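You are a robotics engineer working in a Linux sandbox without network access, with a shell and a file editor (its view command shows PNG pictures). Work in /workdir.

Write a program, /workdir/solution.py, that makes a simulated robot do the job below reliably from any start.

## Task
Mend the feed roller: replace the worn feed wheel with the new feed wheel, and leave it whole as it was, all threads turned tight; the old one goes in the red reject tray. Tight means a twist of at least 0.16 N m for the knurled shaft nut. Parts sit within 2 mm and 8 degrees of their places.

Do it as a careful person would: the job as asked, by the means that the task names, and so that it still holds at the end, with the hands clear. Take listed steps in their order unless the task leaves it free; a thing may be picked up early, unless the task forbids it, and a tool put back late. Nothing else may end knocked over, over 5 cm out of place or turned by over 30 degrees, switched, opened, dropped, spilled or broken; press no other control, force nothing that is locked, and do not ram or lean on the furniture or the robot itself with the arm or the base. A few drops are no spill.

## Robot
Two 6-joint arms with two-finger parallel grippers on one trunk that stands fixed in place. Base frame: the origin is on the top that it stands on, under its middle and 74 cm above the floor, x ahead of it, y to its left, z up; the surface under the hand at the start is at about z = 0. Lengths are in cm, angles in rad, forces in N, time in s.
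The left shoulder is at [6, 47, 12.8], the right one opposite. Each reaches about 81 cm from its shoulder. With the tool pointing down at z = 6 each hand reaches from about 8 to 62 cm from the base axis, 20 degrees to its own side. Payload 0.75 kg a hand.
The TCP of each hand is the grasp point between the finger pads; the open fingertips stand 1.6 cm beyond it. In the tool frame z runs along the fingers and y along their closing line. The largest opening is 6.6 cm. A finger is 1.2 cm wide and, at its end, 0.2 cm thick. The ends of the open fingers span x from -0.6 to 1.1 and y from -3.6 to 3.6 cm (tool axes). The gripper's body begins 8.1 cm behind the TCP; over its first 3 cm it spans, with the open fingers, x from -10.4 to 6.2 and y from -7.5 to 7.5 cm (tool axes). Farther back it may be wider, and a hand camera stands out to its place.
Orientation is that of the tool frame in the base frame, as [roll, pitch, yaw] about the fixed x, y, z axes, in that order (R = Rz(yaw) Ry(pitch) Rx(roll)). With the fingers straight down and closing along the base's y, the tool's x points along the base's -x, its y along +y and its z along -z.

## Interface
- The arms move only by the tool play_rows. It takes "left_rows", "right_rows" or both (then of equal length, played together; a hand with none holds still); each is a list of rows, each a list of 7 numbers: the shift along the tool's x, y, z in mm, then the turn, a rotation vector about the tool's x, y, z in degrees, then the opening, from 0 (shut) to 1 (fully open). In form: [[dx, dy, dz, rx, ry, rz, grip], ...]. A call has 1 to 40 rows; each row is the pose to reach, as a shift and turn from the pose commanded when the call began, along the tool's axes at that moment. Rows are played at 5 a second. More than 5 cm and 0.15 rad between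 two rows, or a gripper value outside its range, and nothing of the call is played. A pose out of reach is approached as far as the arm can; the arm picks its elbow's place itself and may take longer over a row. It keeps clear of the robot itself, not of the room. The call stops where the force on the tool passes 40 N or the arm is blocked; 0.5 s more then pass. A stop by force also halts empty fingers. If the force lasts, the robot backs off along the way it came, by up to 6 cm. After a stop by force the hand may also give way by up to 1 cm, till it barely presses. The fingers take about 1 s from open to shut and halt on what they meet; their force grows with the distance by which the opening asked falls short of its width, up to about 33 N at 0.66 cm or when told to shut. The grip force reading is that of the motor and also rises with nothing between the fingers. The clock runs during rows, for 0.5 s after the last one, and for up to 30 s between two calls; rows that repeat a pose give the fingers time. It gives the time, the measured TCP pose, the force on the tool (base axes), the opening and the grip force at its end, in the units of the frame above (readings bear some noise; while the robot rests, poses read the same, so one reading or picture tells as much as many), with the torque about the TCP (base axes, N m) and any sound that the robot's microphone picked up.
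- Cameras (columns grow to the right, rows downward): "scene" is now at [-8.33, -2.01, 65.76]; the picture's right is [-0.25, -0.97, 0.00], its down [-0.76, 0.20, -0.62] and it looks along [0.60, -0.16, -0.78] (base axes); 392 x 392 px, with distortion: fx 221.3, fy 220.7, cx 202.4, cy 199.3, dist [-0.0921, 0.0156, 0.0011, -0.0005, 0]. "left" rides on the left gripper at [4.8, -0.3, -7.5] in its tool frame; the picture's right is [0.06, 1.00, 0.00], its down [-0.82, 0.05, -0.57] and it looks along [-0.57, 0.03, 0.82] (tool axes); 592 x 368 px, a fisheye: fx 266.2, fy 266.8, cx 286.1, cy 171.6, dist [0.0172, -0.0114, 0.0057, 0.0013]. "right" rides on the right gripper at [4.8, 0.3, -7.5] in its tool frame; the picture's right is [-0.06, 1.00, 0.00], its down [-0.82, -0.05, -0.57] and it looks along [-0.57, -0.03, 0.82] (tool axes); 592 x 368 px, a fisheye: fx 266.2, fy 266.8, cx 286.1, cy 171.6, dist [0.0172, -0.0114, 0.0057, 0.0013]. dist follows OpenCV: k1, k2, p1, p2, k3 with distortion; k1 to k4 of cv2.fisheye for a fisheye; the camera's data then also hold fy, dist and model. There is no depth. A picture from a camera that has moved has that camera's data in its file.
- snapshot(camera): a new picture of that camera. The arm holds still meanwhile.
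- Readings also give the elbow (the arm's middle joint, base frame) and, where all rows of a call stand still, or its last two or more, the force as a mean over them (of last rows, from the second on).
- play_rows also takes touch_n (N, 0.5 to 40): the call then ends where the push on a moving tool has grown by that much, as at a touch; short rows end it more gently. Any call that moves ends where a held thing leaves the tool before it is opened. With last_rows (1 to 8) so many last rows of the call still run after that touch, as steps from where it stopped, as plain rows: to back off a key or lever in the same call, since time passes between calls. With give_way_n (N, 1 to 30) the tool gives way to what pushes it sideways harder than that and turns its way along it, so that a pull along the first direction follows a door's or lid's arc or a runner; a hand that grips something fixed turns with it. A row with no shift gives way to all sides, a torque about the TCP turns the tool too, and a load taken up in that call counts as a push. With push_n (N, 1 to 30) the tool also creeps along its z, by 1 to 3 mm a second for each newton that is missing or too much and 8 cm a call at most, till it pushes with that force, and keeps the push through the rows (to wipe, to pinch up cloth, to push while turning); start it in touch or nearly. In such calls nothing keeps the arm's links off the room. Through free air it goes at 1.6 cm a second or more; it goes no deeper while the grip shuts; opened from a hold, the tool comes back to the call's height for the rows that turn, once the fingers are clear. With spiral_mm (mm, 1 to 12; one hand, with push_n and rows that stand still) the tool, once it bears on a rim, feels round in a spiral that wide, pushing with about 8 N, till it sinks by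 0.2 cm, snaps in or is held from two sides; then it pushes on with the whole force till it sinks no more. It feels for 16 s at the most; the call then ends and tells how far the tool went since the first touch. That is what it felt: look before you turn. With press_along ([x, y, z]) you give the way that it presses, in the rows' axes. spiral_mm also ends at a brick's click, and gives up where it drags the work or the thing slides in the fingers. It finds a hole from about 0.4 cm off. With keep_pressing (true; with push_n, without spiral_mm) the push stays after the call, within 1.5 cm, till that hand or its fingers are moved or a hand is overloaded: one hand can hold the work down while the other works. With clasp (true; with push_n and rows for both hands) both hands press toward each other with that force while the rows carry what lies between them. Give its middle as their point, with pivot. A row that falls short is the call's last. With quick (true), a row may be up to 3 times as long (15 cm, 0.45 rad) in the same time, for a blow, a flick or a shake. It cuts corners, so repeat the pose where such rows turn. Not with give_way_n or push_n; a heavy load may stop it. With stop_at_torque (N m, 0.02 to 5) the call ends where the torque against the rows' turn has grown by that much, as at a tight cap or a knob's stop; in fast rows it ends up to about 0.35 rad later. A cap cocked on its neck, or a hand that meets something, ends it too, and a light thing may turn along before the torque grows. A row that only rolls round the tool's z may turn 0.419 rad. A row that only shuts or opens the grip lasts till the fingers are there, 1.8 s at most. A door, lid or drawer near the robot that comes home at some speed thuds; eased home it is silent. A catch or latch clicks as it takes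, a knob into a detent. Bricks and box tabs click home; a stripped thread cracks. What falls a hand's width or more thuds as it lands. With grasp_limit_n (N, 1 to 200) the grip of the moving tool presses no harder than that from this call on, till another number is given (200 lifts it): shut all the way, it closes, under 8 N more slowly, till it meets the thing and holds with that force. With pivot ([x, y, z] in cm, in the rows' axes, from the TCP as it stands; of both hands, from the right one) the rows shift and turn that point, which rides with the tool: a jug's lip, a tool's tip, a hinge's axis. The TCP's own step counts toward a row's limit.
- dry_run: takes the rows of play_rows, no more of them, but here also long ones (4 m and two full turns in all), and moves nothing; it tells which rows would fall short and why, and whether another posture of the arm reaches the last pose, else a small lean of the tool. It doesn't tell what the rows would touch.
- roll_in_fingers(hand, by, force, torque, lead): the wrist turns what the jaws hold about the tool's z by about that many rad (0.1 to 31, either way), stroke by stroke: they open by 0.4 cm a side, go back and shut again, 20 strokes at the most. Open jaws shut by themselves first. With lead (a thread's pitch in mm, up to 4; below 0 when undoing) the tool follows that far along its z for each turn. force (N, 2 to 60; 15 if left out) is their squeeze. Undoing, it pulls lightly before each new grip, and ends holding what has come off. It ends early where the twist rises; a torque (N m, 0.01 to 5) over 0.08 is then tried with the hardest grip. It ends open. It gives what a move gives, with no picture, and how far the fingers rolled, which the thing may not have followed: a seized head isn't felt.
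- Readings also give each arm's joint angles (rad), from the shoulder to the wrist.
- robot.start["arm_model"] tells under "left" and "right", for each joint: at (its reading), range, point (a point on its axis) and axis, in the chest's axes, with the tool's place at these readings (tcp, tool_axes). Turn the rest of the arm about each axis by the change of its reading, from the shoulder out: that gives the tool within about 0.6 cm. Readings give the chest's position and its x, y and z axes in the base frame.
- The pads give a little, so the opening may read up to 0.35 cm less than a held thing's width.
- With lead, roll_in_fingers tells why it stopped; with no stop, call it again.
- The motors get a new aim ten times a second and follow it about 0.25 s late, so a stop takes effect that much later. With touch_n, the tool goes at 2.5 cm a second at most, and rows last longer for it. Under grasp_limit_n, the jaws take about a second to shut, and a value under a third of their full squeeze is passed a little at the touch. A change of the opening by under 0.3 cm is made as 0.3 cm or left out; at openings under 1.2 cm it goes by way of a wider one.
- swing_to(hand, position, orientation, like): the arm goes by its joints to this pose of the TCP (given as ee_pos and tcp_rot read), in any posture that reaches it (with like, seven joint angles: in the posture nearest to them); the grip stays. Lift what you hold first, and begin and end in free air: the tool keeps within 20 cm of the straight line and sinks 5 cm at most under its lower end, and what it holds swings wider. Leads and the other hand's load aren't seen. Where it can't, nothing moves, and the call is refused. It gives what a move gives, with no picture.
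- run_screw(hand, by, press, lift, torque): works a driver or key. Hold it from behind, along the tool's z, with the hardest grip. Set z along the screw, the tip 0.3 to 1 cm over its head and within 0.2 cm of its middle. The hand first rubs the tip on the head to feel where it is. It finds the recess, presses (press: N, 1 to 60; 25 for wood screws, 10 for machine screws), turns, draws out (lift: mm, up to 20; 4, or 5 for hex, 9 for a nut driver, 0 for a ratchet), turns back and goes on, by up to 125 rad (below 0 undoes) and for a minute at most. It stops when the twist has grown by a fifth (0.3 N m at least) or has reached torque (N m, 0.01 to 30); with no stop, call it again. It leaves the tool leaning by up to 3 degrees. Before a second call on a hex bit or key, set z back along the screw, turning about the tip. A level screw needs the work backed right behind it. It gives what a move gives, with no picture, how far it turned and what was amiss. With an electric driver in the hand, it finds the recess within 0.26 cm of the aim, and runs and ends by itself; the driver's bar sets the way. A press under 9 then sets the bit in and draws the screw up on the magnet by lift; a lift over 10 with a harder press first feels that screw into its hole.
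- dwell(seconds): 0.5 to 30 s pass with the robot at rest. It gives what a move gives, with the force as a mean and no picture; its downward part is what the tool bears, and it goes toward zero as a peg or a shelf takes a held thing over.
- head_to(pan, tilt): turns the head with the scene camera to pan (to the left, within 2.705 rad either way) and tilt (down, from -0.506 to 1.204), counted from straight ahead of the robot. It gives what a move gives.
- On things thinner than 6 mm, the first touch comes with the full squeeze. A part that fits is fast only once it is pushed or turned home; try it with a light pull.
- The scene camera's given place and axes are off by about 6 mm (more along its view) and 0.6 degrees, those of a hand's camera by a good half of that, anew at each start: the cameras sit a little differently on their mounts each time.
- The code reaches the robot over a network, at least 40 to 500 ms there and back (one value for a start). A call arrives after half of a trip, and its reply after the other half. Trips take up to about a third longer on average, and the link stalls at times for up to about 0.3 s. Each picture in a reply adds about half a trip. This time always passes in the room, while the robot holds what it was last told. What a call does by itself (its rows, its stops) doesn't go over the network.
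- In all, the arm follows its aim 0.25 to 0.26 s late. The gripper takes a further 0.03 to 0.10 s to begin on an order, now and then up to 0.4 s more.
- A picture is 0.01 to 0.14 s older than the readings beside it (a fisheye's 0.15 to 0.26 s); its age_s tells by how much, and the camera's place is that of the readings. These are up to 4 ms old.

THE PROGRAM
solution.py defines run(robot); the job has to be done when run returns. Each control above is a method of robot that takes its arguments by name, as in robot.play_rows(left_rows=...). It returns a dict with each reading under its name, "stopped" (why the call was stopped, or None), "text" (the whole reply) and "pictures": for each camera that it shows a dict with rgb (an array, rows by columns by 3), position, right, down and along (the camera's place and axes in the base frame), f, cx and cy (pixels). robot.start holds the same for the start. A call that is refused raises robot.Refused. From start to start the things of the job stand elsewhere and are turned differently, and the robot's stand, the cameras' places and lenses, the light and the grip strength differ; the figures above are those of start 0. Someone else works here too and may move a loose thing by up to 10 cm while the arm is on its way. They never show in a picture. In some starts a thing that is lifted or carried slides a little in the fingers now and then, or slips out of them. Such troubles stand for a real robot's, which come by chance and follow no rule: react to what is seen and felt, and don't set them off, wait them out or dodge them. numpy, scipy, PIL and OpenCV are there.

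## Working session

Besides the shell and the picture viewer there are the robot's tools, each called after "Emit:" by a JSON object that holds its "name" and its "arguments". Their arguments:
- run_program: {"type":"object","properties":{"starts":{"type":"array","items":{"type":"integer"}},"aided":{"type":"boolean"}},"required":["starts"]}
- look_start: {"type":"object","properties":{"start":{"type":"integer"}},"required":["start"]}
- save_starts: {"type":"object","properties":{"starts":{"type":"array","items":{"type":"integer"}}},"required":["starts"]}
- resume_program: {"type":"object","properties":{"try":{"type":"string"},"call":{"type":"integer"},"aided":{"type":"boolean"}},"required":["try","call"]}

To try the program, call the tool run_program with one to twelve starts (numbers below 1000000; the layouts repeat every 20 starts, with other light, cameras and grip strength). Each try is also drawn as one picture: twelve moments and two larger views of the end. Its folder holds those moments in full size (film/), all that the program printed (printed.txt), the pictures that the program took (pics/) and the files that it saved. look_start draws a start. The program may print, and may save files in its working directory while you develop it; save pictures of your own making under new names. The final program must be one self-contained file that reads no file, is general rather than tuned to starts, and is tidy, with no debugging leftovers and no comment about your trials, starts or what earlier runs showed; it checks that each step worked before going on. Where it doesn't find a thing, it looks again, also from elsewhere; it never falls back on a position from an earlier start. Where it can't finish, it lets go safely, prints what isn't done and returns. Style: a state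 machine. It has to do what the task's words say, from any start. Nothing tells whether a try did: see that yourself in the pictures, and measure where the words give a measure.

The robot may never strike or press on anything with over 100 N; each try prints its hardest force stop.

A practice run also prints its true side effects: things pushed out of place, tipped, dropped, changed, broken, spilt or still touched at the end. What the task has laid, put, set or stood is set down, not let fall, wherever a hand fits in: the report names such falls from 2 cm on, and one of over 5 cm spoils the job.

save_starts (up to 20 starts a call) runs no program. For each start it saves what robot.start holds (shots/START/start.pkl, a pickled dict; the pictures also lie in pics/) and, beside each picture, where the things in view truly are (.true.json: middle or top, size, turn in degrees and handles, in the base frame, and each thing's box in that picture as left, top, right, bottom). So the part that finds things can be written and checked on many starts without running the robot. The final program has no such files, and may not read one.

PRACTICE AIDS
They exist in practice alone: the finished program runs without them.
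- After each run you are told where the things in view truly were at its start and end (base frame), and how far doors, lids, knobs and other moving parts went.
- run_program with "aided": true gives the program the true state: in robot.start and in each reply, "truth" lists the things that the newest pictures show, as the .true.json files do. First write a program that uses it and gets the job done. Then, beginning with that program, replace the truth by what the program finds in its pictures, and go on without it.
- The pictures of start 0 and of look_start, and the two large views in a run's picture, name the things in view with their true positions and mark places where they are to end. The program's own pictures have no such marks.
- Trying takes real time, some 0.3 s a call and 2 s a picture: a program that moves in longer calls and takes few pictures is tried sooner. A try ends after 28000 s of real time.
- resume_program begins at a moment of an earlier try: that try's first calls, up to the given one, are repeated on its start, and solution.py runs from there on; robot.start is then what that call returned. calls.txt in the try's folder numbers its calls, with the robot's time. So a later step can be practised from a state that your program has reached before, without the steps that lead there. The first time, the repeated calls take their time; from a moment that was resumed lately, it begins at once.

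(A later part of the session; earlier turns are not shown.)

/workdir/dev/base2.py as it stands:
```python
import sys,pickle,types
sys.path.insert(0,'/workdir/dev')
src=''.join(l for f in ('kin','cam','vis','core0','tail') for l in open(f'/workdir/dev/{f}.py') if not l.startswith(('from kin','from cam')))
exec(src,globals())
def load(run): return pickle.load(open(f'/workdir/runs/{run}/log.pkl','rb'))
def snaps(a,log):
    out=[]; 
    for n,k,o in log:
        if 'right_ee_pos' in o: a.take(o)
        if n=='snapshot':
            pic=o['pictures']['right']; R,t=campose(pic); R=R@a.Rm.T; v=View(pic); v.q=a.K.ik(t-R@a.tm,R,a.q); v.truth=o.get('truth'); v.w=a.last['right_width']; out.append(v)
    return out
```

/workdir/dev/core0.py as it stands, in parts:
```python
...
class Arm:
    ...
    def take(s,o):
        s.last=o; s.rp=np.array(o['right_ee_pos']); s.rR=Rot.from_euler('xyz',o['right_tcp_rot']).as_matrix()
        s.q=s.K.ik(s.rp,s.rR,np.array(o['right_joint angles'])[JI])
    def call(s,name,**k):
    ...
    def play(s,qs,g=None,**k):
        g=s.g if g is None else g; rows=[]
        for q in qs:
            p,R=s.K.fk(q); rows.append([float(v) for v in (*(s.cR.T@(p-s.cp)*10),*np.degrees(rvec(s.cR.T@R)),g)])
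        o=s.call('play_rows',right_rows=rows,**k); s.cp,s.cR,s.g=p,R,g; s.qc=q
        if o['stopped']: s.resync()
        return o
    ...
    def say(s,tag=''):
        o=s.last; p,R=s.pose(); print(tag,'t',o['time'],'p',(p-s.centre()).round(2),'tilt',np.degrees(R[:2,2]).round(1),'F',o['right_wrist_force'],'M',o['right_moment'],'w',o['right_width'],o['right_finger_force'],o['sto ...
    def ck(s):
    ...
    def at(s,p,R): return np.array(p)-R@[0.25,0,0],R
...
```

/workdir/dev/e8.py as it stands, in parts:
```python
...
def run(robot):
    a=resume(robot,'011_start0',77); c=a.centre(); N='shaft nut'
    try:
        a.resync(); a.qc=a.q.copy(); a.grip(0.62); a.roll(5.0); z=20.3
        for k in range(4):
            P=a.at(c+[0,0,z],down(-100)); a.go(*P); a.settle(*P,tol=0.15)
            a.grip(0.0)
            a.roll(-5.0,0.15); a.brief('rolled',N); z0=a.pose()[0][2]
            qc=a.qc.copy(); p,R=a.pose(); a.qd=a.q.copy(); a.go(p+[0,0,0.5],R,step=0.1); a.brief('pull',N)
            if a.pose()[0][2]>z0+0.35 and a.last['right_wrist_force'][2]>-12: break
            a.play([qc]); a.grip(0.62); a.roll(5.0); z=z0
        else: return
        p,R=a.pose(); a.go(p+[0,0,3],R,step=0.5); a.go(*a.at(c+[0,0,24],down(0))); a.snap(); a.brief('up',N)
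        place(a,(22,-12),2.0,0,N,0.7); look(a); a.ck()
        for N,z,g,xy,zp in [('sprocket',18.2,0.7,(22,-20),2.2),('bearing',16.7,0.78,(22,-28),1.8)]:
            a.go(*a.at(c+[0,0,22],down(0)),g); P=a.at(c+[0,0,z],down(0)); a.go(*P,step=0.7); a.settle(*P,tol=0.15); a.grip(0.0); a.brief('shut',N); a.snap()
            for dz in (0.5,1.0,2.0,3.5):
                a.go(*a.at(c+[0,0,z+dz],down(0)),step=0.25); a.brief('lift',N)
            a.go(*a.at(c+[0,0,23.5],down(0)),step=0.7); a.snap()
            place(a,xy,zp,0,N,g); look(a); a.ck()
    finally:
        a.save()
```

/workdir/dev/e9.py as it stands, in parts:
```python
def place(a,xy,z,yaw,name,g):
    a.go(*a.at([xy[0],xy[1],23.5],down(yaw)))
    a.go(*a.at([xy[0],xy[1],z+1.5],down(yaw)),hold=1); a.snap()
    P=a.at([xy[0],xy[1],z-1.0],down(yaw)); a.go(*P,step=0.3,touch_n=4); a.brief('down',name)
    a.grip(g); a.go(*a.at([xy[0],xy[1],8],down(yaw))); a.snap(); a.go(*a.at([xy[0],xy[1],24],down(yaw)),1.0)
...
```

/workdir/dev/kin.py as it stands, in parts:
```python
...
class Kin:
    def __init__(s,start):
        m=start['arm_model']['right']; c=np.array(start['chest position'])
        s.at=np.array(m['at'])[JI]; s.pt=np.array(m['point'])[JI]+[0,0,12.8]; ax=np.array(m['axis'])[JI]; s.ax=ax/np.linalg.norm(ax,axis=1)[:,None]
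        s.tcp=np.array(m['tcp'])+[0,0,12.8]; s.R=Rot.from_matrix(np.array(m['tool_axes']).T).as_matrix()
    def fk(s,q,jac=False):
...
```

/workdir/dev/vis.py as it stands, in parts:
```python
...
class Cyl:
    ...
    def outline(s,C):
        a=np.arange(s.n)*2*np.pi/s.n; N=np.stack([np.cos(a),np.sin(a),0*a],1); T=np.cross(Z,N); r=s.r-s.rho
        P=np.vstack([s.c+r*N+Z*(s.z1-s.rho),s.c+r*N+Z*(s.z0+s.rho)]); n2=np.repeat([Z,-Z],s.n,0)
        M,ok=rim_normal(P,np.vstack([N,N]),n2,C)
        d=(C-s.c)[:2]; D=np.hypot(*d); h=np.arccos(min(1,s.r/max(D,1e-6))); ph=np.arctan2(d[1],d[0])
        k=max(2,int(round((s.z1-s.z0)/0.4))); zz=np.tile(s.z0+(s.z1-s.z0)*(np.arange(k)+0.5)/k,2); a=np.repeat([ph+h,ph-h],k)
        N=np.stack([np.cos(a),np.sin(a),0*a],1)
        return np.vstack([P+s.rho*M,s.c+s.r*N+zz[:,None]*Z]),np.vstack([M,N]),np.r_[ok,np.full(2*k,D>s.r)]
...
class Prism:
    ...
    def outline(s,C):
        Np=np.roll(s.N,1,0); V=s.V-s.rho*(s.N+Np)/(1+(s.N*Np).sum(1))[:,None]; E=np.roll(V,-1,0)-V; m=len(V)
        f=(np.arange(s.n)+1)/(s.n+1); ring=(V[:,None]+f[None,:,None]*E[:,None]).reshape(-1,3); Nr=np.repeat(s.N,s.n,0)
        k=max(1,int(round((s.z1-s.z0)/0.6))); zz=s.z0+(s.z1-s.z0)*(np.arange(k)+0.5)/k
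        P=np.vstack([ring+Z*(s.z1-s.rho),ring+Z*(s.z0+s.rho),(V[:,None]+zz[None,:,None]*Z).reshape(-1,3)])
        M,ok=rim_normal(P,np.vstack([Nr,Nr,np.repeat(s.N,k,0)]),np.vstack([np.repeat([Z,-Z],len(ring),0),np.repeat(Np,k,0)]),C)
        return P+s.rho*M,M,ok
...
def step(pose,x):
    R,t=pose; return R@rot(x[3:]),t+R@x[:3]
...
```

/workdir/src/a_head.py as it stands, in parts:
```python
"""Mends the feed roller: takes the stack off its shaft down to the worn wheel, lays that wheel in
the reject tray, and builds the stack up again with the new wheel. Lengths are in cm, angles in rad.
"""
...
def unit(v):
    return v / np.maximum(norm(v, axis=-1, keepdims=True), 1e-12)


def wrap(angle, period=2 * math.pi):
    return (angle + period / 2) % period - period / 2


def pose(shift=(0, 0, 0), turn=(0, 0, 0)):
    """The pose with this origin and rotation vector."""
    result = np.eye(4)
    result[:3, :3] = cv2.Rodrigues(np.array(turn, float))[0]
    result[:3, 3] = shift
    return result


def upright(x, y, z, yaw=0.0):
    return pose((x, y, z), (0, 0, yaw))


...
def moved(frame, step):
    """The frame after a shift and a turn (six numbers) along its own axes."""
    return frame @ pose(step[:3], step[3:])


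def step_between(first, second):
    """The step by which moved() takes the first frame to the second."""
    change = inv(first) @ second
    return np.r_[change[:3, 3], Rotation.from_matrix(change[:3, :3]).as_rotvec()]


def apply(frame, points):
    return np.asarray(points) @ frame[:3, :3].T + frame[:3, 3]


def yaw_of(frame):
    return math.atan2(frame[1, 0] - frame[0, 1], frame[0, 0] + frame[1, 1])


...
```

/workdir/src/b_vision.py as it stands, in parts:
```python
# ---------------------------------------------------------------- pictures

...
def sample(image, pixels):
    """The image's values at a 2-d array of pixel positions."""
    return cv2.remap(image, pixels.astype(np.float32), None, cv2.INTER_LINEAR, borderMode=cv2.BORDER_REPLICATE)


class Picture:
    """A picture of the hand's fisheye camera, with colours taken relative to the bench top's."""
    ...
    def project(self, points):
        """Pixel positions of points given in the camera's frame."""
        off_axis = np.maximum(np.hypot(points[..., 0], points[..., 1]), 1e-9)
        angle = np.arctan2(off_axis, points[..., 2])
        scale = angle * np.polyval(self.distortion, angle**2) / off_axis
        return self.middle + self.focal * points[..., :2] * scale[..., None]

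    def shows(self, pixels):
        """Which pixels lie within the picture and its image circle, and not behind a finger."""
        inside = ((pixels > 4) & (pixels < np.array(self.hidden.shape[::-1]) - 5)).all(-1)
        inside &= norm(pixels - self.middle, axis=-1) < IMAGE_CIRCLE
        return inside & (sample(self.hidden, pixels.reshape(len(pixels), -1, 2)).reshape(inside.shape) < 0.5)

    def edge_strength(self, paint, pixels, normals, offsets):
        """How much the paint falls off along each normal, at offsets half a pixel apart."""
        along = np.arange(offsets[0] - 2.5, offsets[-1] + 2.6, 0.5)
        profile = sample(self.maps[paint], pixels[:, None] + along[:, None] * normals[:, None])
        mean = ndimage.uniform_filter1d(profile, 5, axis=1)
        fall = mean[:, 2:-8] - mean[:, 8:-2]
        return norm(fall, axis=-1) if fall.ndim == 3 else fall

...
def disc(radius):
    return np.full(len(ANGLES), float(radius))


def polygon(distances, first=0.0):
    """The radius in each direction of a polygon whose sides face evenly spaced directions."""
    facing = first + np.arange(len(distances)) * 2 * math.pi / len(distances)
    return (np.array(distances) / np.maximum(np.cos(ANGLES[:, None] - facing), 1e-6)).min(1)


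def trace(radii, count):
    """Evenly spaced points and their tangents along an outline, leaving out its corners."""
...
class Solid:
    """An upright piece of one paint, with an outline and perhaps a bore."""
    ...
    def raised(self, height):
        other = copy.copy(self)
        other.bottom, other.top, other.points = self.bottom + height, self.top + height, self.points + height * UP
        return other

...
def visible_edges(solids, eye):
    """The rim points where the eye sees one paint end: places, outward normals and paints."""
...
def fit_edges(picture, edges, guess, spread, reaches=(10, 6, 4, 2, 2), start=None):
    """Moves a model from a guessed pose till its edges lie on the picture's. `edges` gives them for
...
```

View /tmp/a.png

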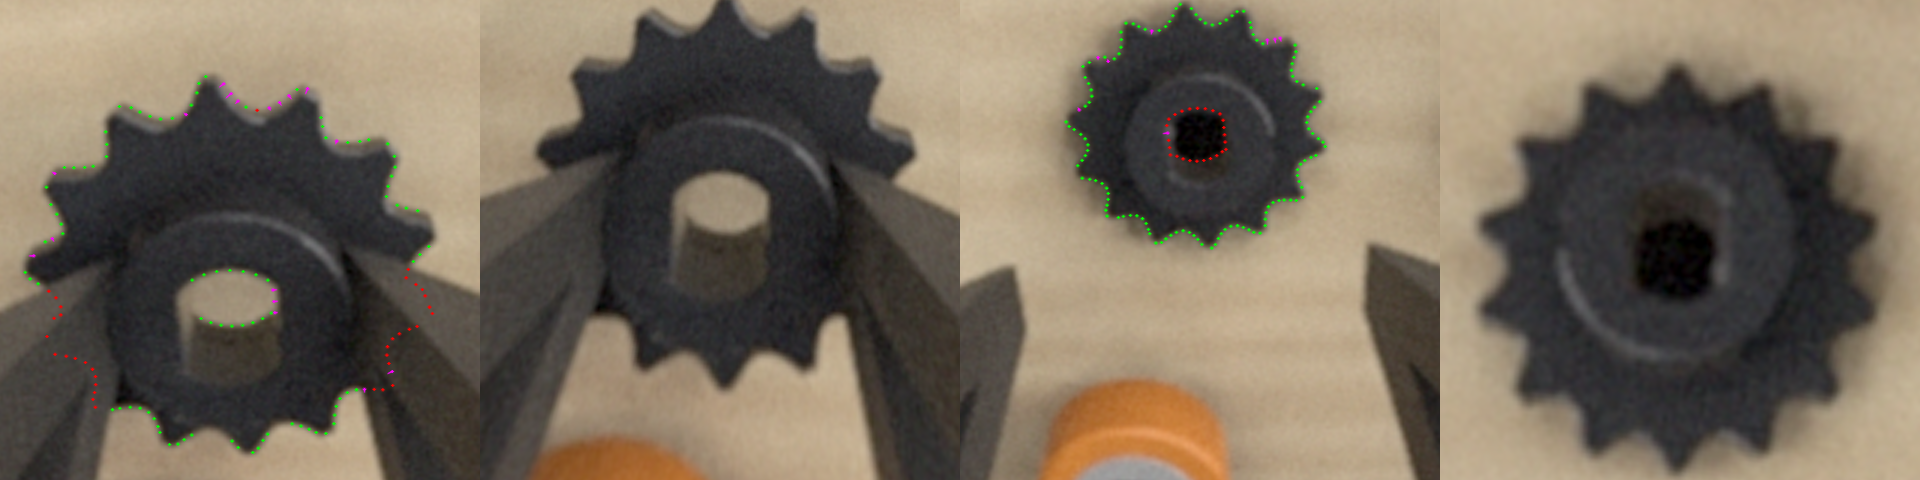

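```bash
cd /workdir; cat > src/c_things.py <<'E'
# ---------------------------------------------------------------- the things of the job


@dataclass
class Zone:
    """A ring at some height of a thing that shows a paint, or that does not."""
    paint: str
    height: float
    inner: np.ndarray
    outer: np.ndarray
    wanted: bool = True


@dataclass(eq=False)
class Kind:
    """A sort of thing, modelled about its middle."""
    name: str
    solids: list
    zones: list
    width: float = 0.0          # across the place where it is gripped
    tips: float = 0.0           # height of the gripping fingertips above its foot
    key: np.ndarray = None      # the bore, where that has to line up with the shaft
    period: float = 0.0         # the turn after which it fits the shaft again
    repeat: float = 0.0         # the turn after which its outline is the same again

    @property
    def half(self):
        return max(solid.top for solid in self.solids)

    @property
    def radius(self):
        return max(solid.outline.max() for solid in self.solids)

    def edges(self, eye):
        return visible_edges(self.solids, eye)


def ring(paint, height, inner, outer, wanted=True):
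    return Zone(paint, height, disc(inner), disc(outer), wanted)


def toothed(count, root, tip):
    flank = np.clip((1 - abs(wrap(ANGLES, 2 * math.pi / count)) * count / math.pi) / 0.84, 0, 1)
    return root + (tip - root) * flank**2.1


HEXAGON = polygon([0.89] * 6, rad(30))
DOUBLE_D = np.minimum(disc(0.81), polygon([9, 0.6, 9, 0.6]))
HUB = Solid(disc(1.71), -1.2, 1.2, "any", counts=(40, 0))

WHEEL = Kind("feed wheel", [Solid(disc(2.5), -1.13, 1.13, "orange", disc(1.71), 0.2, (64, 0)), HUB],
             [ring("orange", 1.2, 1.85, 2.3), ring("grey", 1.2, 1.15, 1.6), ring("orange", 0, 3.4, 4, False)],
             width=5.0, tips=0.75, key=HEXAGON, period=rad(60))
WORN_WHEEL = Kind("worn feed wheel", [Solid(disc(2.45), -1.13, 1.13, "brown", disc(1.71), counts=(0, 0)), HUB],
                  [ring("brown", 1.2, 1.85, 2.25), ring("grey", 1.2, 1.15, 1.6)], width=4.9, tips=0.9)
SPACER = Kind("spacer", [Solid(disc(1.5), -0.8, 0.8, "dark", disc(1.06), 0.08)],
              [ring("black", 0.8, 1.1, 1.45), ring("black", 0, 2.1, 2.6, False), ring("grey", 0.8, 0.7, 1.0, False)],
              width=3.0, tips=0.45)
BEARING = Kind("bearing", [Solid(disc(1.75), -0.55, 0.55, "any", disc(1.5), counts=(0, 0)),
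                           Solid(disc(1.5), -0.55, 0.55, "dark", disc(1.04), counts=(48, 36)),
                           Solid(disc(1.04), -0.55, 0.55, "any", disc(0.78), counts=(0, 0))],
               [ring("black", 0.55, 1.12, 1.42), ring("black", 0.55, 1.6, 2.2, False),
                ring("wood", 0.55, 0.8, 1.7, False), ring("black", 0.55, 0.75, 0.95, False)],
               width=3.5, tips=0.3)
SPROCKET = Kind("sprocket", [Solid(toothed(14, 2.33, 2.76), -0.8, -0.35, "dark", DOUBLE_D, counts=(150, 0)),
                             Solid(disc(1.5), -0.35, 0.8, "dark", DOUBLE_D, counts=(0, 0))],
                [ring("black", 0, 1.1, 2.1), ring("black", -0.6, 3.1, 3.6, False)],
                width=3.0, tips=0.75, key=DOUBLE_D, period=math.pi, repeat=2 * math.pi / 14)
NUT = Kind("nut", [Solid(disc(1.485), -0.7, 0.7, "any", disc(0.52), 0.15, (48, 24))],
           [ring("gold", 0.7, 0.7, 1.3), ring("gold", 0, 2.1, 2.6, False)], width=3.0, tips=0.4)

TRAY_SIDES = polygon([5.0, 6.5, 5.0, 6.5])
TRAY_FLOOR = 0.4
TRAY = Kind("reject tray", [Solid(TRAY_SIDES, -1.5, 1.5, "red", counts=(80, 0))],
            [Zone("red", 1.5, disc(0), TRAY_SIDES - 0.5), Zone("red", 0, TRAY_SIDES + 1.5, TRAY_SIDES + 3, False)],
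            repeat=math.pi)

# The roller, about the foot of its shaft: the fixed pieces, and the parts with the heights of their middles.
STAND = [Solid(polygon([3.93, 4.235, 3.93, 4.235]), 0, 1.2, "blue", rounding=0.15, counts=(64, 0)),
         Solid(polygon([1.175, 6.68, 1.175, 6.68]), 0, 0.8, "blue", rounding=0.05, counts=(80, 0)),
         Solid(disc(2.3), 1.2, 3.3, "blue", counts=(0, 0)),
         Solid(disc(1.75), 3.3, 4.4, "grey", counts=(0, 0)),
         Solid(disc(0.9), 4.4, 14.7, "grey", counts=(0, 0)),
         Solid(disc(0.72), 14.7, 17.45, "grey", counts=(0, 0)),
         Solid(disc(0.4), 17.45, 18.4, "grey", counts=(0, 0))]
STACK = [(WHEEL, 5.6), (SPACER, 7.6), (WHEEL, 9.6), (SPACER, 11.6), (WHEEL, 13.6), (BEARING, 15.4),
         (SPROCKET, 16.8), (NUT, 18.3)]
ROLLER_ZONES = [ring("blue", 1.2, 2.8, 3.8), ring("wood", 9.6, 0, 1.8, False), ring("black", 16.4, 0, 2.4)]
SHAFT_TOP = 18.4
SHOULDER = 17.45        # where the thread ends and the shaft begins to fit the bores
HEX_TOP = 14.7
PITCH = 0.15


def only(paints, solids):
    """The edges of these solids that bound one of these paints."""
    def edges(eye):
        points, normals, found = visible_edges(solids, eye)
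        keep = np.isin(found, paints)
        return points[keep], normals[keep], found[keep]
    return edges


def fit_part(picture, kind, guess, spread, reaches=(8, 5, 3, 2, 2)):
    """Fits a part near a guessed pose (in the camera's frame), and reads how its bore is turned."""
    turns = np.linspace(-0.5, 0.5, 5)[1:] * kind.repeat if kind.repeat else [0.0]
    spread = (*spread, 0.2 if kind.repeat else 0.01)
    fit = max((fit_edges(picture, kind.edges, guess @ upright(0, 0, 0, turn), spread, reaches) for turn in turns),
              key=lambda f: f.count)
    if kind.key is not None and fit.count:
        turns = np.arange(0, kind.period - 1e-6, kind.repeat or rad(1))
        rim, tangents = trace(kind.key, 60)
        strength = []
        for turn in turns:
            frame = fit.pose @ upright(0, 0, kind.half, turn)
            pixels = picture.project(apply(frame, rim))
            along = unit(picture.project(apply(frame, rim + 0.01 * tangents)) - pixels)
            found = picture.edge_strength("any", pixels, along[:, ::-1] * (1, -1), np.zeros(1))
            strength.append(np.tanh(found).mean())
        if kind.repeat:
            turn = turns[np.argmax(strength)]
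        else:
            peak = np.maximum(np.array(strength) - np.percentile(strength, 70), 0) ** 2
            turn = np.angle((peak * np.exp(2j * math.pi * turns / kind.period)).sum()) * kind.period / (2 * math.pi)
        picture.keys = np.array(strength)
        fit.pose = fit.pose @ upright(0, 0, 0, wrap(turn, kind.period))
    return fit


# ---------------------------------------------------------------- the bench

CELL = 0.25
CORNER = np.array([0.0, -70.0])
GRID = CORNER + CELL * np.stack(np.meshgrid(np.arange(300), np.arange(380), indexing="ij"), -1)


def bench_pixels(picture, height, every=1):
    """Where the picture shows the bench's cells, taken at a height."""
    cells = GRID[::every, ::every]
    return picture.project(apply(inv(picture.camera), np.dstack([cells, np.full(cells.shape[:2], height)])))


def spot(picture, zones, height, yaws=(0.0,), least=0.45, most=4):
    """The likeliest places of a thing whose middle is at this height, as (score, pose), best first."""
    scores = np.ones((len(yaws), *GRID.shape[:2]), np.float32)
    for zone in zones:
        pixels = bench_pixels(picture, height + zone.height)
        seen = np.float32(picture.shows(pixels))
        shown = sample(picture.maps[zone.paint], pixels)
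        shown = (shown if zone.wanted else 1 - shown) * seen
        span = CELL * np.arange(-int(zone.outer.max() / CELL), int(zone.outer.max() / CELL) + 1)
        radius, direction = np.hypot(span[:, None], span), np.arctan2(span, span[:, None])
        for score, yaw in zip(scores, yaws):
            index = np.rint(wrap(direction - yaw) * 360 / math.pi).astype(int)
            kernel = np.float32((radius >= zone.inner[index]) & (radius <= zone.outer[index]))
            kernel /= kernel.sum()
            covered = cv2.filter2D(seen, -1, kernel, borderType=cv2.BORDER_CONSTANT)
            matched = cv2.filter2D(shown, -1, kernel, borderType=cv2.BORDER_CONSTANT)
            score *= (matched + 0.4 * (1 - covered)) * (covered > 0.3)
    scores = np.maximum(scores, 0) ** (1 / len(zones))
    best, places = scores.max(0), []
    while len(places) < most and best.max() > least:
        cell = np.unravel_index(best.argmax(), best.shape)
        places.append((best[cell], upright(*GRID[cell], height, yaws[scores[:, cell[0], cell[1]].argmax()])))
        best[norm(GRID - GRID[cell], axis=-1) < 3] = 0
    return places


class Bench:
    """How high things may stand on the bench: a place is known free where wood was seen behind it."""
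    LEVELS = (24, 20, 16, 13, 10, 8, 6, 4.5, 3, 1.5, 0)
    UNSEEN = 28.0
    MARGINS = (0.0, 0.5, 1.0, 1.5, 2.0)

    def __init__(self):
        self.cells = GRID[::2, ::2]
        self.heights = np.full(self.cells.shape[:2], self.UNSEEN, np.float32)

    def carve(self, picture):
        bare = cv2.erode(cv2.medianBlur(picture.maps["wood"], 5), np.ones((3, 3)))
        for level in self.LEVELS:
            if level < picture.camera[2, 3] - 6:
                pixels = bench_pixels(picture, level, 2)
                free = picture.shows(pixels) & (sample(bare, pixels) > 0.6)
                self.heights[free] = np.minimum(self.heights[free], level)

    def within(self, place, radii):
        offset = self.cells - place[:2, 3]
        direction = wrap(np.arctan2(offset[..., 1], offset[..., 0]) - yaw_of(place))
        return norm(offset, axis=-1) <= radii[np.rint(direction * 360 / math.pi).astype(int)]

    def showing(self, place, solids, margin=1.0):
        """A copy on which a known thing's own solids take the place of what was seen about it."""
        other = copy.deepcopy(self)
        other.heights[self.within(place, np.max([solid.outline for solid in solids], 0) + margin)] = 0
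        for solid in solids:
            covered = self.within(place, solid.outline)
            other.heights[covered] = np.maximum(other.heights[covered], place[2, 3] + solid.top)
        return other

    def without(self, place, radii):
        other = copy.deepcopy(self)
        other.heights[self.within(place, radii)] = 0
        return other

    def gauge(self):
        """A function that tells how far points stay clear, up to the widest margin; below 0 where they don't."""
        grown = np.array([cv2.dilate(self.heights, cv2.getStructuringElement(cv2.MORPH_ELLIPSE, (2 * k + 1,) * 2))
                          for k in range(len(self.MARGINS))])
        grown = np.where(grown > 0, grown + np.minimum(self.MARGINS, 1.0)[:, None, None], -1)

        def room(points):
            row, column = np.clip(np.rint((points[:, :2] - CORNER) / (2 * CELL)).astype(int),
                                  0, np.array(self.heights.shape) - 1).T
            touching = (points[:, 2] < grown[:, row, column]).sum(1)
            return 0.5 * (touching == 0).sum() - 0.5 - 0.02 * touching[0] - 0.002 * touching[1:].sum()
        return room


E
cat > src/d_arm.py <<'E'
# ---------------------------------------------------------------- the arm and its hand

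DOWN = np.diag([-1.0, 1.0, -1.0, 1.0])
TIP = 1.6               # the fingertips' end along the tool's z
PAD = 0.2               # the place on the pads, along the tool's x, where parts are gripped
FULL_OPENING = 6.6
MOUNT = pose((4.785, 0.31, -7.42), (-0.4695, -0.4975, 1.5755))

# A finger's straight edges as its camera sees them, from the pad's plane: two ends and the outer side.
FINGER_EDGES = np.array([[(-0.13, 0, TIP), (-1.5, 0.38, -2), (0, -1, 0)],
                         [(-0.13, 0, TIP), (0.82, 0, TIP), (0, -1, 0)],
                         [(0.82, 0.27, TIP), (1.35, 1.36, -1), (1, 0, 1)]])


def hand_pose(point, yaw, lean=0.0):
    """The tool's pose with the TCP at a point, the camera behind it and the fingers leaning ahead."""
    return upright(*point, yaw) @ pose(turn=(0, -lean, 0)) @ DOWN


def finger_edges(width):
    points, tangents, sides = [], [], []
    for mirror in np.array([(1, 1, 1), (1, -1, 1)]):
        for (first, last, side), shares in zip(FINGER_EDGES, ((0.08, 1, 12), (0.2, 0.8, 5), (0.08, 1, 10))):
            for share in np.linspace(*shares):
                points.append((first + share * (last - first) + (0, width / 2, 0)) * mirror)
                tangents.append((last - first) * mirror)
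                sides.append(side * mirror)
    points = np.array(points)

    def edges(eye):
        normals = unit(np.cross(tangents, points - eye))
        return points, normals * np.sign((normals * sides).sum(1))[:, None], np.full(len(points), "dark")
    return edges


def hide_fingers(picture, mount, width):
    inner, outer = FINGER_EDGES[0], FINGER_EDGES[2]
    line = np.vstack([inner[0] + np.linspace(2.4, 0, 12)[:, None] * (inner[1] - inner[0]),
                      outer[0] + np.linspace(0, 1.6, 8)[:, None] * (outer[1] - outer[0]),
                      [(2.6, 3.5, -3.6), (2.6, 6.5, -3.6), (-3, 9, -7)]]) + (0, width / 2, 0)
    mask = np.zeros(picture.hidden.shape, np.uint8)
    for mirror in (1, -1):
        cv2.fillPoly(mask, [np.int32(picture.project(apply(inv(mount), line * (1, mirror, 1))))], 1)
    picture.hidden = np.float32(cv2.dilate(mask, np.ones((7, 7))))


def hand_points(width):
    """Points over the undersides of the fingers, the camera and the gripper's body, in the tool's frame."""
    def sheet(x0, x1, y0, y1, z):
        x, y = np.meshgrid(np.linspace(x0, x1, int(x1 - x0) + 2), np.linspace(y0, y1, int(y1 - y0) + 2))
        points = np.stack([x.ravel(), y.ravel(), np.full(x.size, z)], 1)
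        return np.vstack([points, points * (1, -1, 1)])
    half = width / 2
    return np.vstack([sheet(-0.6, 1.1, half, half + 0.5, TIP), sheet(-1, 1.3, half, half + 1.2, 0.2),
                      sheet(-1.8, 2, half, half + 2.5, -1.5), sheet(-2.8, 2.8, half, half + 4.2, -3.8),
                      sheet(3.5, 7, 0, 2.5, -6), sheet(-10.4, 6.2, 0, 7.5, -8.1), sheet(-4, 6.2, 0, 4, -15)])


class Kinematics:
    """The right arm's six moving joints."""
    MOVING = [0, 1, 3, 4, 5, 6]

    def __init__(self, start):
        model = start["arm_model"]["right"]
        chest = pose(start["chest position"], Rotation.from_matrix(np.transpose(start["chest axes"])).as_rotvec())
        self.home = np.array(model["at"])[self.MOVING]
        self.limits = np.array(model["range"])[self.MOVING]
        self.points = apply(chest, model["point"])[self.MOVING]
        self.axes = unit(np.array(model["axis"]) @ chest[:3, :3].T)[self.MOVING]
        self.tool = chest @ pose(model["tcp"], Rotation.from_matrix(np.transpose(model["tool_axes"])).as_rotvec())
        self.shoulder = self.points[1]
        self.span = norm(self.points[2] - self.points[1]) + norm(self.points[4] - self.points[2])
        self.wrist = apply(inv(self.tool), self.points[4])

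    def chain(self, joints):
        """The tool's pose, and each joint's place and axis."""
        frame, points, axes = np.eye(4), [], []
        for point, axis, angle in zip(self.points, self.axes, joints - self.home):
            points.append(apply(frame, point))
            axes.append(frame[:3, :3] @ axis)
            turn = pose(turn=axis * angle)
            turn[:3, 3] = point - turn[:3, :3] @ point
            frame = frame @ turn
        return frame @ self.tool, np.array(points), np.array(axes)

    def forward(self, joints):
        return self.chain(joints)[0]

    def inverse(self, target, joints):
        joints = np.array(joints, float)
        for _ in range(25):
            tool, points, axes = self.chain(joints)
            error = np.r_[target[:3, 3] - tool[:3, 3], Rotation.from_matrix(target[:3, :3] @ tool[:3, :3].T).as_rotvec()]
            change = np.linalg.solve(np.vstack([np.cross(axes, tool[:3, 3] - points).T, axes.T]), error)
            joints += change * min(1.0, 0.4 / max(abs(change).max(), 1e-9))
            if abs(change).max() < 1e-5:
                break
        return joints

    def bearing(self, point):
        """The direction from the shoulder to a point."""
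        return math.atan2(point[1] - self.shoulder[1], point[0] - self.shoulder[0])

    def heading(self, tool):
        """The tool's yaw, counted within the half turns either side of the arm that the wrist allows."""
        ahead = self.bearing(apply(tool, self.wrist))
        return ahead + wrap(yaw_of(tool @ DOWN) - ahead)

    def reach(self, tool):
        """The joint angles for a pose, or None where it is not well within reach."""
        if norm(apply(tool, self.wrist) - self.shoulder) > self.span - 0.9:
            return None
        ahead = self.bearing(apply(tool, self.wrist))
        joints = self.inverse(tool, [ahead, 0, 1.3, 0, 1.8, ahead - self.heading(tool)])
        within = (joints > self.limits[:, 0] + 0.07) & (joints < self.limits[:, 1] - 0.07)
        return joints if within.all() else None


class Arm:
    """Moves the right hand to true poses: it makes up for the joints' zero errors, sag and friction."""
    FRICTION = np.array([3, 18, 7, 2.5, 5, 4]) * 1e-3
    SAG = np.array([0, -10, 1, 0, -2, 0]) * 1e-3

    def __init__(self, robot):
        self.robot = robot
        self.kinematics = Kinematics(robot.start)
        self.zeros = np.zeros(6)
        self.mount = MOUNT
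        self.bench_colour = None
        self.read(robot.start)
        self.opening = min(1.0, self.width / FULL_OPENING)
        self.leads = np.array([self.SAG - self.FRICTION, self.SAG + self.FRICTION])
        self.rebase()

    def read(self, reply):
        self.reply = reply
        self.width = reply["right_width"]
        measured = pose(reply["right_ee_pos"], Rotation.from_euler("xyz", reply["right_tcp_rot"]).as_rotvec())
        self.joints = self.kinematics.inverse(measured, np.array(reply["right_joint angles"])[Kinematics.MOVING])

    def rebase(self):
        """Takes the measured pose for the commanded one, as the robot does after a stop."""
        self.command = self.joints.copy()
        self.goal = self.joints.copy()

    def call(self, name, **arguments):
        """Returns whether the call ran to its end."""
        self.read(getattr(self.robot, name)(**arguments))
        if self.reply["stopped"]:
            self.rebase()
        return not self.reply["stopped"]

    def tool_at(self, joints):
        return self.kinematics.forward(joints + self.zeros)

    def joints_for(self, tool, near):
        return self.kinematics.inverse(tool, near + self.zeros) - self.zeros

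    @property
    def tool(self):
        return self.tool_at(self.joints)

    @property
    def force(self):
        return np.array(self.reply["right_wrist_force"])

    def play(self, commands, opening=None, **options):
        """Plays rows of joint angles."""
        self.opening = self.opening if opening is None else opening
        for first in range(0, len(commands), 40):
            origin, batch = self.kinematics.forward(self.command), commands[first:first + 40]
            steps = [step_between(origin, self.kinematics.forward(joints)) for joints in batch]
            rows = [np.r_[10 * step[:3], np.degrees(step[3:]), self.opening].tolist() for step in steps]
            self.command = batch[-1].copy()
            if not self.call("play_rows", right_rows=rows, **options):
                return False
        return True

    def between(self, first, last, stride, turn=0.11):
        """Poses along the straight way between two, turning the way round that the wrist can."""
        yaws = [self.kinematics.heading(end) for end in (first, last)]
        leans = [Rotation.from_matrix((upright(0, 0, 0, -yaw) @ end @ DOWN)[:3, :3]).as_rotvec()
                 for yaw, end in zip(yaws, (first, last))]
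        ends = np.array([np.r_[end[:3, 3], yaw, lean] for end, yaw, lean in zip((first, last), yaws, leans)])
        change = ends[1] - ends[0]
        count = math.ceil(max(norm(change[:3]) / stride, norm(change[3:]) / turn, 1))
        return [upright(*at[:4]) @ pose(turn=at[4:]) @ DOWN for at in np.linspace(*ends, count + 1)[1:]]

    def move(self, *poses, stride=2.5, turn=0.11, opening=None, hold=0, **options):
        """Goes through poses, `stride` a row. Each joint's command leads it by what its friction takes."""
        commands, lead = [], self.command - self.goal
        for target in poses:
            for tool in self.between(self.tool_at(self.goal), target, stride, turn):
                joints = self.joints_for(tool, self.goal)
                change = joints - self.goal
                lead = lead + (np.where(change > 0, *self.leads[::-1]) - lead) * np.minimum(abs(change) / 0.003, 1)
                self.goal = joints
                commands.append(joints + lead)
        return self.play(commands + commands[-1:] * hold, opening, **options)

    def settle(self, tolerance=0.06, tries=6):
        """Brings the free hand onto its goal, and learns the leads that it takes hereabouts."""
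        for _ in range(tries):
            error = step_between(self.tool, self.tool_at(self.goal))
            if norm(error[:2]) < tolerance and abs(error[2]) < 2 * tolerance and norm(error[3:]) < 0.012:
                return
            short, lead = self.goal - self.joints, self.command - self.joints
            ahead, middle = short > 0, self.leads.mean(0)
            across = middle + np.where(ahead, 0.35, -0.35) * (self.leads[1] - self.leads[0])
            lead = np.where(ahead, np.maximum(lead, across), np.minimum(lead, across))
            astray, before = abs(short) > (0.0008, 0.0008, 0.0008, 0.002, 0.002, 0.002), self.joints
            if not self.play([np.where(astray, self.goal + lead, self.command)]):
                return
            for joint in np.flatnonzero(astray & ((self.joints - before) * np.sign(short) > 0.0005)):
                side = int(ahead[joint])
                usual = self.SAG[joint] + (2 * side - 1) * self.FRICTION[joint]
                slack = self.FRICTION[joint] * 0.6 + 0.002
                self.leads[side, joint] = np.clip(self.command[joint] - self.joints[joint], usual - slack, usual + slack)

    def grip(self, opening):
        self.opening = opening
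        return self.call("play_rows", right_rows=[[0, 0, 0, 0, 0, 0, opening]] * 2)

    def roll(self, angle, rate=0.35, **options):
        """Turns the last joint alone, clockwise as seen from above for a positive angle."""
        count = math.ceil(abs(angle) / rate)
        turn = np.array([0, 0, 0, 0, 0, angle])
        self.goal = self.goal + turn
        return self.play([self.command + turn * (i + 1) / count for i in range(count)], **options)

    def rest(self):
        for _ in range(6):
            before = self.joints
            self.call("dwell", seconds=0.5)
            if abs(self.joints - before).max() < 0.003:
                return

    def picture_from(self, shot):
        picture = Picture(shot, self.bench_colour)
        axes = Rotation.from_matrix(np.transpose([shot["right"], shot["down"], shot["along"]]))
        picture.joints = self.kinematics.inverse(pose(shot["position"], axes.as_rotvec()) @ inv(MOUNT), self.joints)
        picture.width = self.width
        self.bench_colour = picture.bench
        return self.placed(picture)

    def placed(self, picture):
        """Gives a picture the poses of tool and camera, as they are known by now."""
        picture.tool = self.tool_at(picture.joints)
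        picture.camera = picture.tool @ self.mount
        hide_fingers(picture, self.mount, picture.width)
        return picture

    def look(self):
        self.rest()
        return self.picture_from(self.robot.snapshot(camera="right")["pictures"]["right"])


class Calibration:
    """Finds the joints' zero errors, the camera's mount and the roller's place from sightings of
    the roller and of the fingers."""
    SPREAD = np.array([0.01, 0.015, 0.015, 0.04, 0.04, 0.04, 0.3, 0.3, 0.4, 0.006, 0.006, 0.006, 3, 3, 0.3])

    def __init__(self, arm):
        self.arm = arm
        self.values = np.zeros(15)
        self.origin = np.eye(4)
        self.sightings = []

    def roller_at(self, values):
        return self.origin @ upright(values[12], values[13], 0, values[14])

    @property
    def roller(self):
        return self.roller_at(self.values)

    def add(self, fit, joints=None):
        """Takes in a fit of the roller seen at these joint angles, or without them one of the fingers."""
        floor = (0.03, 0.03, 0.03, 0.0012, 0.0012, 0.001) if joints is not None else (0.06,) * 3 + (0.004,) * 3
        covariance = inv(fit.information + 1e-3 * np.eye(6)) + np.diag(np.square(floor))
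        self.sightings.append((joints, fit.pose, np.linalg.cholesky(inv(covariance)).T))
        self.values = least_squares(self.misfit, self.values, x_scale=self.SPREAD).x
        self.arm.zeros, self.arm.mount = self.values[:6], moved(MOUNT, self.values[6:12])

    def misfit(self, values):
        to_camera, errors = inv(moved(MOUNT, values[6:12])), [values / self.SPREAD]
        for joints, seen, weight in self.sightings:
            thing = np.eye(4)
            if joints is not None:
                thing = inv(self.arm.kinematics.forward(joints + values[:6])) @ self.roller_at(values)
            error = weight @ step_between(seen, to_camera @ thing)
            errors.append(error / (1 + error @ error / 20) ** 0.25)
        return np.concatenate(errors)


E
cat > /tmp/t.py <<'E'
exec(open('/workdir/dev/lab.py').read())
class R: pass
solids=STAND+[s.raised(z) for k,z in STACK for s in k.solids]
for s in range(20):
    r=R(); r.start=pickle.load(open(f'shots/{s}/start.pkl','rb')); arm=Arm(r); p=arm.picture_from(r.start['pictures']['right']); cal=Calibration(arm); t=time.time()
    p.hidden[:]=0; f=fit_edges(p,finger_edges(p.width),inv(arm.mount),(.35,.35,.45,.006,.006,.006),(24,20,14,8,5,3,2)); cal.add(f); arm.placed(p)
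    tr=json=__import__('json').load(open(glob.glob(f'shots/{s}/pics/*right.true.json')[0])); tr=tr if isinstance(tr,list) else tr.get('things',tr)
    nut=[t for t in tr if 'shaft nut' in t['name']]; wh=[t['centre'][:2] for t in tr if t['name']=='feed wheel' and t['centre'][2]<2]
    c=spot(p,ROLLER_ZONES,0,least=0.25); out=[]
    for sc,P in c[:2]:
        F=max([fit_edges(p,only(('blue','orange'),solids),inv(p.camera)@P@upright(0,0,0,y),(1.5,1.5,1.5,.05,.05,.2),(14,10,6,4,2,2)) for y in np.radians(np.arange(-90,90,30))],key=lambda f:f.count); W=p.camera@F.pose
        out.append((round(float(sc),2),P[:2,3].tolist(),round(F.support,2),F.count,round(math.degrees(yaw_of(W)))))
    w=spot(p,WHEEL.zones,1.2); y=spot(p,TRAY.zones,1.5,np.radians(np.arange(0,180,15)),most=2)
    print(s,round(f.support,2),cal.values[6:9],out,'W',wh,[(round(float(a),2),b[:2,3].tolist()) for a,b in w],'T',[(round(float(a),2),b[:2,3].tolist()) for a,b in y],round(time.time()-t,1))
E
python3 /tmp/t.py 2>&1 | sed 's/np.float64//g' | cut -c1-260
```

```text
0 0.94 [ 0.118  0.051 -0.429] [(0.61, [38.5, -14.0], (0.54), 36, -2), (0.47, [35.5, -13.25], (0.5), 33, -2)] W [[31.3, -21.6]] [(0.85, [30.25, -20.5]), (0.49, [36.75, -11.0]), (0.47, [25.0, 24.25]), (0.47, [67.25, -40.75])] T [(0.49, [43.5, -41.0]), (0.49, [44
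1 0.72 [0.363 0.045 0.037] [(0.67, [39.25, -13.0], (0.66), 44, 1), (0.5, [37.0, -18.5], (0.07), 6, 1)] W [[29.0, -17.7]] [(0.83, [28.75, -15.75]), (0.5, [36.75, -10.25]), (0.48, [73.5, -38.0]), (0.47, [26.75, 19.25])] T [(0.59, [49.25, 3.0]), (0.57, [50.25, 6.
2 0.76 [-0.103  0.291 -0.523] [(0.67, [33.75, -19.25], (0.7), 57, 4), (0.52, [30.5, -24.0], (0.11), 8, 3)] W [[33.3, -31.4]] [(0.89, [33.0, -31.0]), (0.5, [30.75, -18.75]), (0.49, [33.25, -15.0]), (0.49, [67.5, -37.25])] T [(0.65, [42.5, -4.5]), (0.63, [43.75,
3 0.93 [ 0.149 -0.067  0.44 ] [(0.63, [41.25, -14.25], (0.49), 36, -2), (0.55, [73.0, 2.25], (0.0), 0, -90)] W [[49.0, -21.0]] [(0.82, [51.5, -21.0]), (0.5, [39.75, -11.75]), (0.46, [44.75, 11.0]), (0.46, [46.5, -69.25])] T [(0.57, [52.75, -3.25]), (0.57, [55.
4 0.81 [-0.245  0.299 -0.195] [(0.5, [36.0, -17.5], (0.3), 21, 6), (0.5, [37.0, -14.0], (0.68), 45, 5)] W [[48.7, -19.9]] [(0.77, [48.25, -18.25]), (0.51, [36.0, -11.75]), (0.48, [33.0, 23.5]), (0.48, [25.0, 16.75])] T [(0.53, [45.75, 2.25]), (0.52, [47.0, 5.2
5 0.93 [-0.088 -0.29   0.197] [(0.63, [38.75, -13.75], (0.52), 35, 1), (0.48, [35.75, -13.25], (0.18), 12, 24)] W [[28.1, -10.8]] [(0.87, [27.25, -9.75]), (0.51, [36.75, -11.0]), (0.47, [68.5, -37.0]), (0.47, [25.25, 23.5])] T [(0.49, [47.0, -6.25]), (0.49, [4
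6 0.89 [ 0.187  0.148 -0.638] [(0.61, [40.0, -14.5], (0.63), 32, 1), (0.5, [37.0, -14.5], (0.27), 15, -2)] W [[34.6, -3.1]] [(0.79, [35.25, -3.0]), (0.52, [38.25, -11.75]), (0.49, [73.5, -20.75]), (0.47, [42.25, 23.5])] T [(1.0, [42.0, -29.75]), (0.82, [45.0, 
7 0.98 [-0.221  0.213  0.583] [(0.63, [39.75, -15.5], (0.55), 36, -2), (0.54, [73.25, 5.5], (0.0), 0, -90)] W [[25.4, -8.9]] [(0.79, [25.75, -10.25]), (0.51, [37.75, -13.5]), (0.5, [73.25, -43.0]), (0.47, [73.25, -36.25])] T [(0.67, [49.0, -4.25]), (0.64, [51.
8 0.78 [0.142 0.143 0.054] [(0.57, [63.5, -53.5], (0.1), 11, -24), (0.54, [73.25, -59.25], (0.0), 0, -90)] W [[43.1, -3.5]] [(0.65, [41.5, -4.25]), (0.5, [36.25, -12.75]), (0.48, [24.5, 16.5]), (0.48, [26.75, 19.5])] T [(1.0, [44.5, -28.75]), (0.79, [42.5, -26
9 0.67 [ 0.412  0.036 -0.598] [(0.63, [35.0, -18.25], (0.66), 53, -4), (0.54, [31.75, -22.75], (0.13), 10, -91)] W [[17.1, -36.1]] [(0.51, [73.25, -40.5]), (0.5, [55.5, -33.25]), (0.49, [56.5, -36.75]), (0.49, [34.25, -14.5])] T [(0.67, [46.0, -3.0]), (0.63, [
10 0.87 [0.33  0.044 0.253] [(0.63, [39.25, -15.0], (0.5), 28, 0), (0.51, [36.25, -14.5], (0.18), 13, 58)] W [[37.2, -24.0]] [(0.9, [36.75, -24.25]), (0.48, [37.25, -12.5]), (0.47, [25.75, 24.25]), (0.46, [30.75, 24.75])] T [(0.49, [42.0, -43.75]), (0.49, [47.
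11 0.91 [ 0.108  0.286 -0.799] [(0.63, [40.25, -15.5], (0.71), 37, -3), (0.5, [37.25, -15.5], (0.21), 14, 58)] W [[45.2, -23.6]] [(0.8, [45.5, -24.5]), (0.52, [38.5, -12.75]), (0.47, [43.5, 12.0]), (0.47, [43.5, 16.25])] T [(0.49, [42.5, -41.5]), (0.49, [42.75
12 0.96 [-0.314  0.449 -0.552] [(0.63, [39.75, -17.0], (0.42), 28, -2), (0.53, [73.25, 3.0], (0.0), 0, -90)] W [[38.4, -3.2]] [(0.62, [38.75, -6.5]), (0.5, [37.75, -15.0]), (0.48, [40.25, 24.25]), (0.47, [25.25, 24.75])] T [(0.65, [48.75, -6.0]), (0.63, [51.5,
13 0.85 [ 0.291  0.037 -0.505] [(0.62, [40.0, -14.0], (0.53), 37, 1), (0.49, [35.25, -16.75], (0.18), 14, -7)] W [[50.7, -14.1]] [(0.49, [37.75, -11.5]), (0.48, [51.5, -13.0]), (0.46, [20.25, -68.5]), (0.46, [62.25, -45.0])] T [(0.5, [49.25, -5.5]), (0.49, [46
14 0.87 [ 0.505 -0.189  0.08 ] [(0.61, [41.25, -14.5], (0.59), 29, -7), (0.56, [73.0, -2.75], (0.0), 0, -90)] W [[28.5, -18.5]] [(0.89, [30.0, -17.25]), (0.49, [44.5, 23.5]), (0.48, [39.75, -11.0]), (0.48, [46.5, 20.5])] T [(0.49, [44.25, -43.5]), (0.49, [43.7
15 0.81 [-0.239  0.01  -0.126] [(0.66, [38.5, -14.0], (0.69), 48, 6), (0.54, [57.0, -42.75], (0.26), 35, -8)] W [[29.9, -5.6]] [(0.81, [28.5, -6.75]), (0.5, [36.0, -12.25]), (0.49, [73.5, -26.75]), (0.47, [28.0, 20.25])] T [(0.63, [47.75, 2.5]), (0.61, [46.5, 
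16 0.74 [ 0.079 -0.072 -0.521] [(0.48, [37.25, -22.0], (0.27), 19, -1), (0.46, [37.5, -18.5], (0.17), 13, -33)] W [[25.0, -24.8]] [(0.85, [26.75, -27.25]), (0.51, [38.75, -15.25]), (0.49, [71.5, -33.5]), (0.49, [46.25, 23.5])] T [(0.49, [46.5, -48.0]), (0.49, 
17 0.85 [0.232 0.008 0.254] [(0.63, [39.25, -15.0], (0.61), 35, 1), (0.51, [36.25, -14.5], (0.16), 12, 23)] W [[39.7, -31.2]] [(0.85, [39.5, -31.5]), (0.52, [37.75, -11.75]), (0.52, [73.25, -39.25]), (0.48, [73.25, -31.75])] T [(0.49, [42.5, -7.25]), (0.49, [4
18 0.78 [-0.075 -0.285  0.112] [(0.63, [38.0, -14.75], (0.54), 36, 2), (0.47, [35.5, -68.75], (0.0), 0, -90)] W [[43.5, -28.4]] [(0.79, [41.75, -28.25]), (0.5, [35.75, -12.25]), (0.49, [70.75, -32.75]), (0.47, [21.25, 21.5])] T [(0.51, [43.0, -2.75]), (0.49, [
19 0.96 [-0.557 -0.035  0.307] [(0.63, [39.75, -15.5], (0.46), 31, -3), (0.56, [73.25, 5.75], (0.0), 0, -90)] W [[27.5, -23.5]] [(0.88, [27.5, -23.75]), (0.5, [37.75, -13.0]), (0.48, [64.75, -35.5]), (0.47, [48.25, -36.75])] T [(0.72, [50.0, -4.0]), (0.67, [52
```

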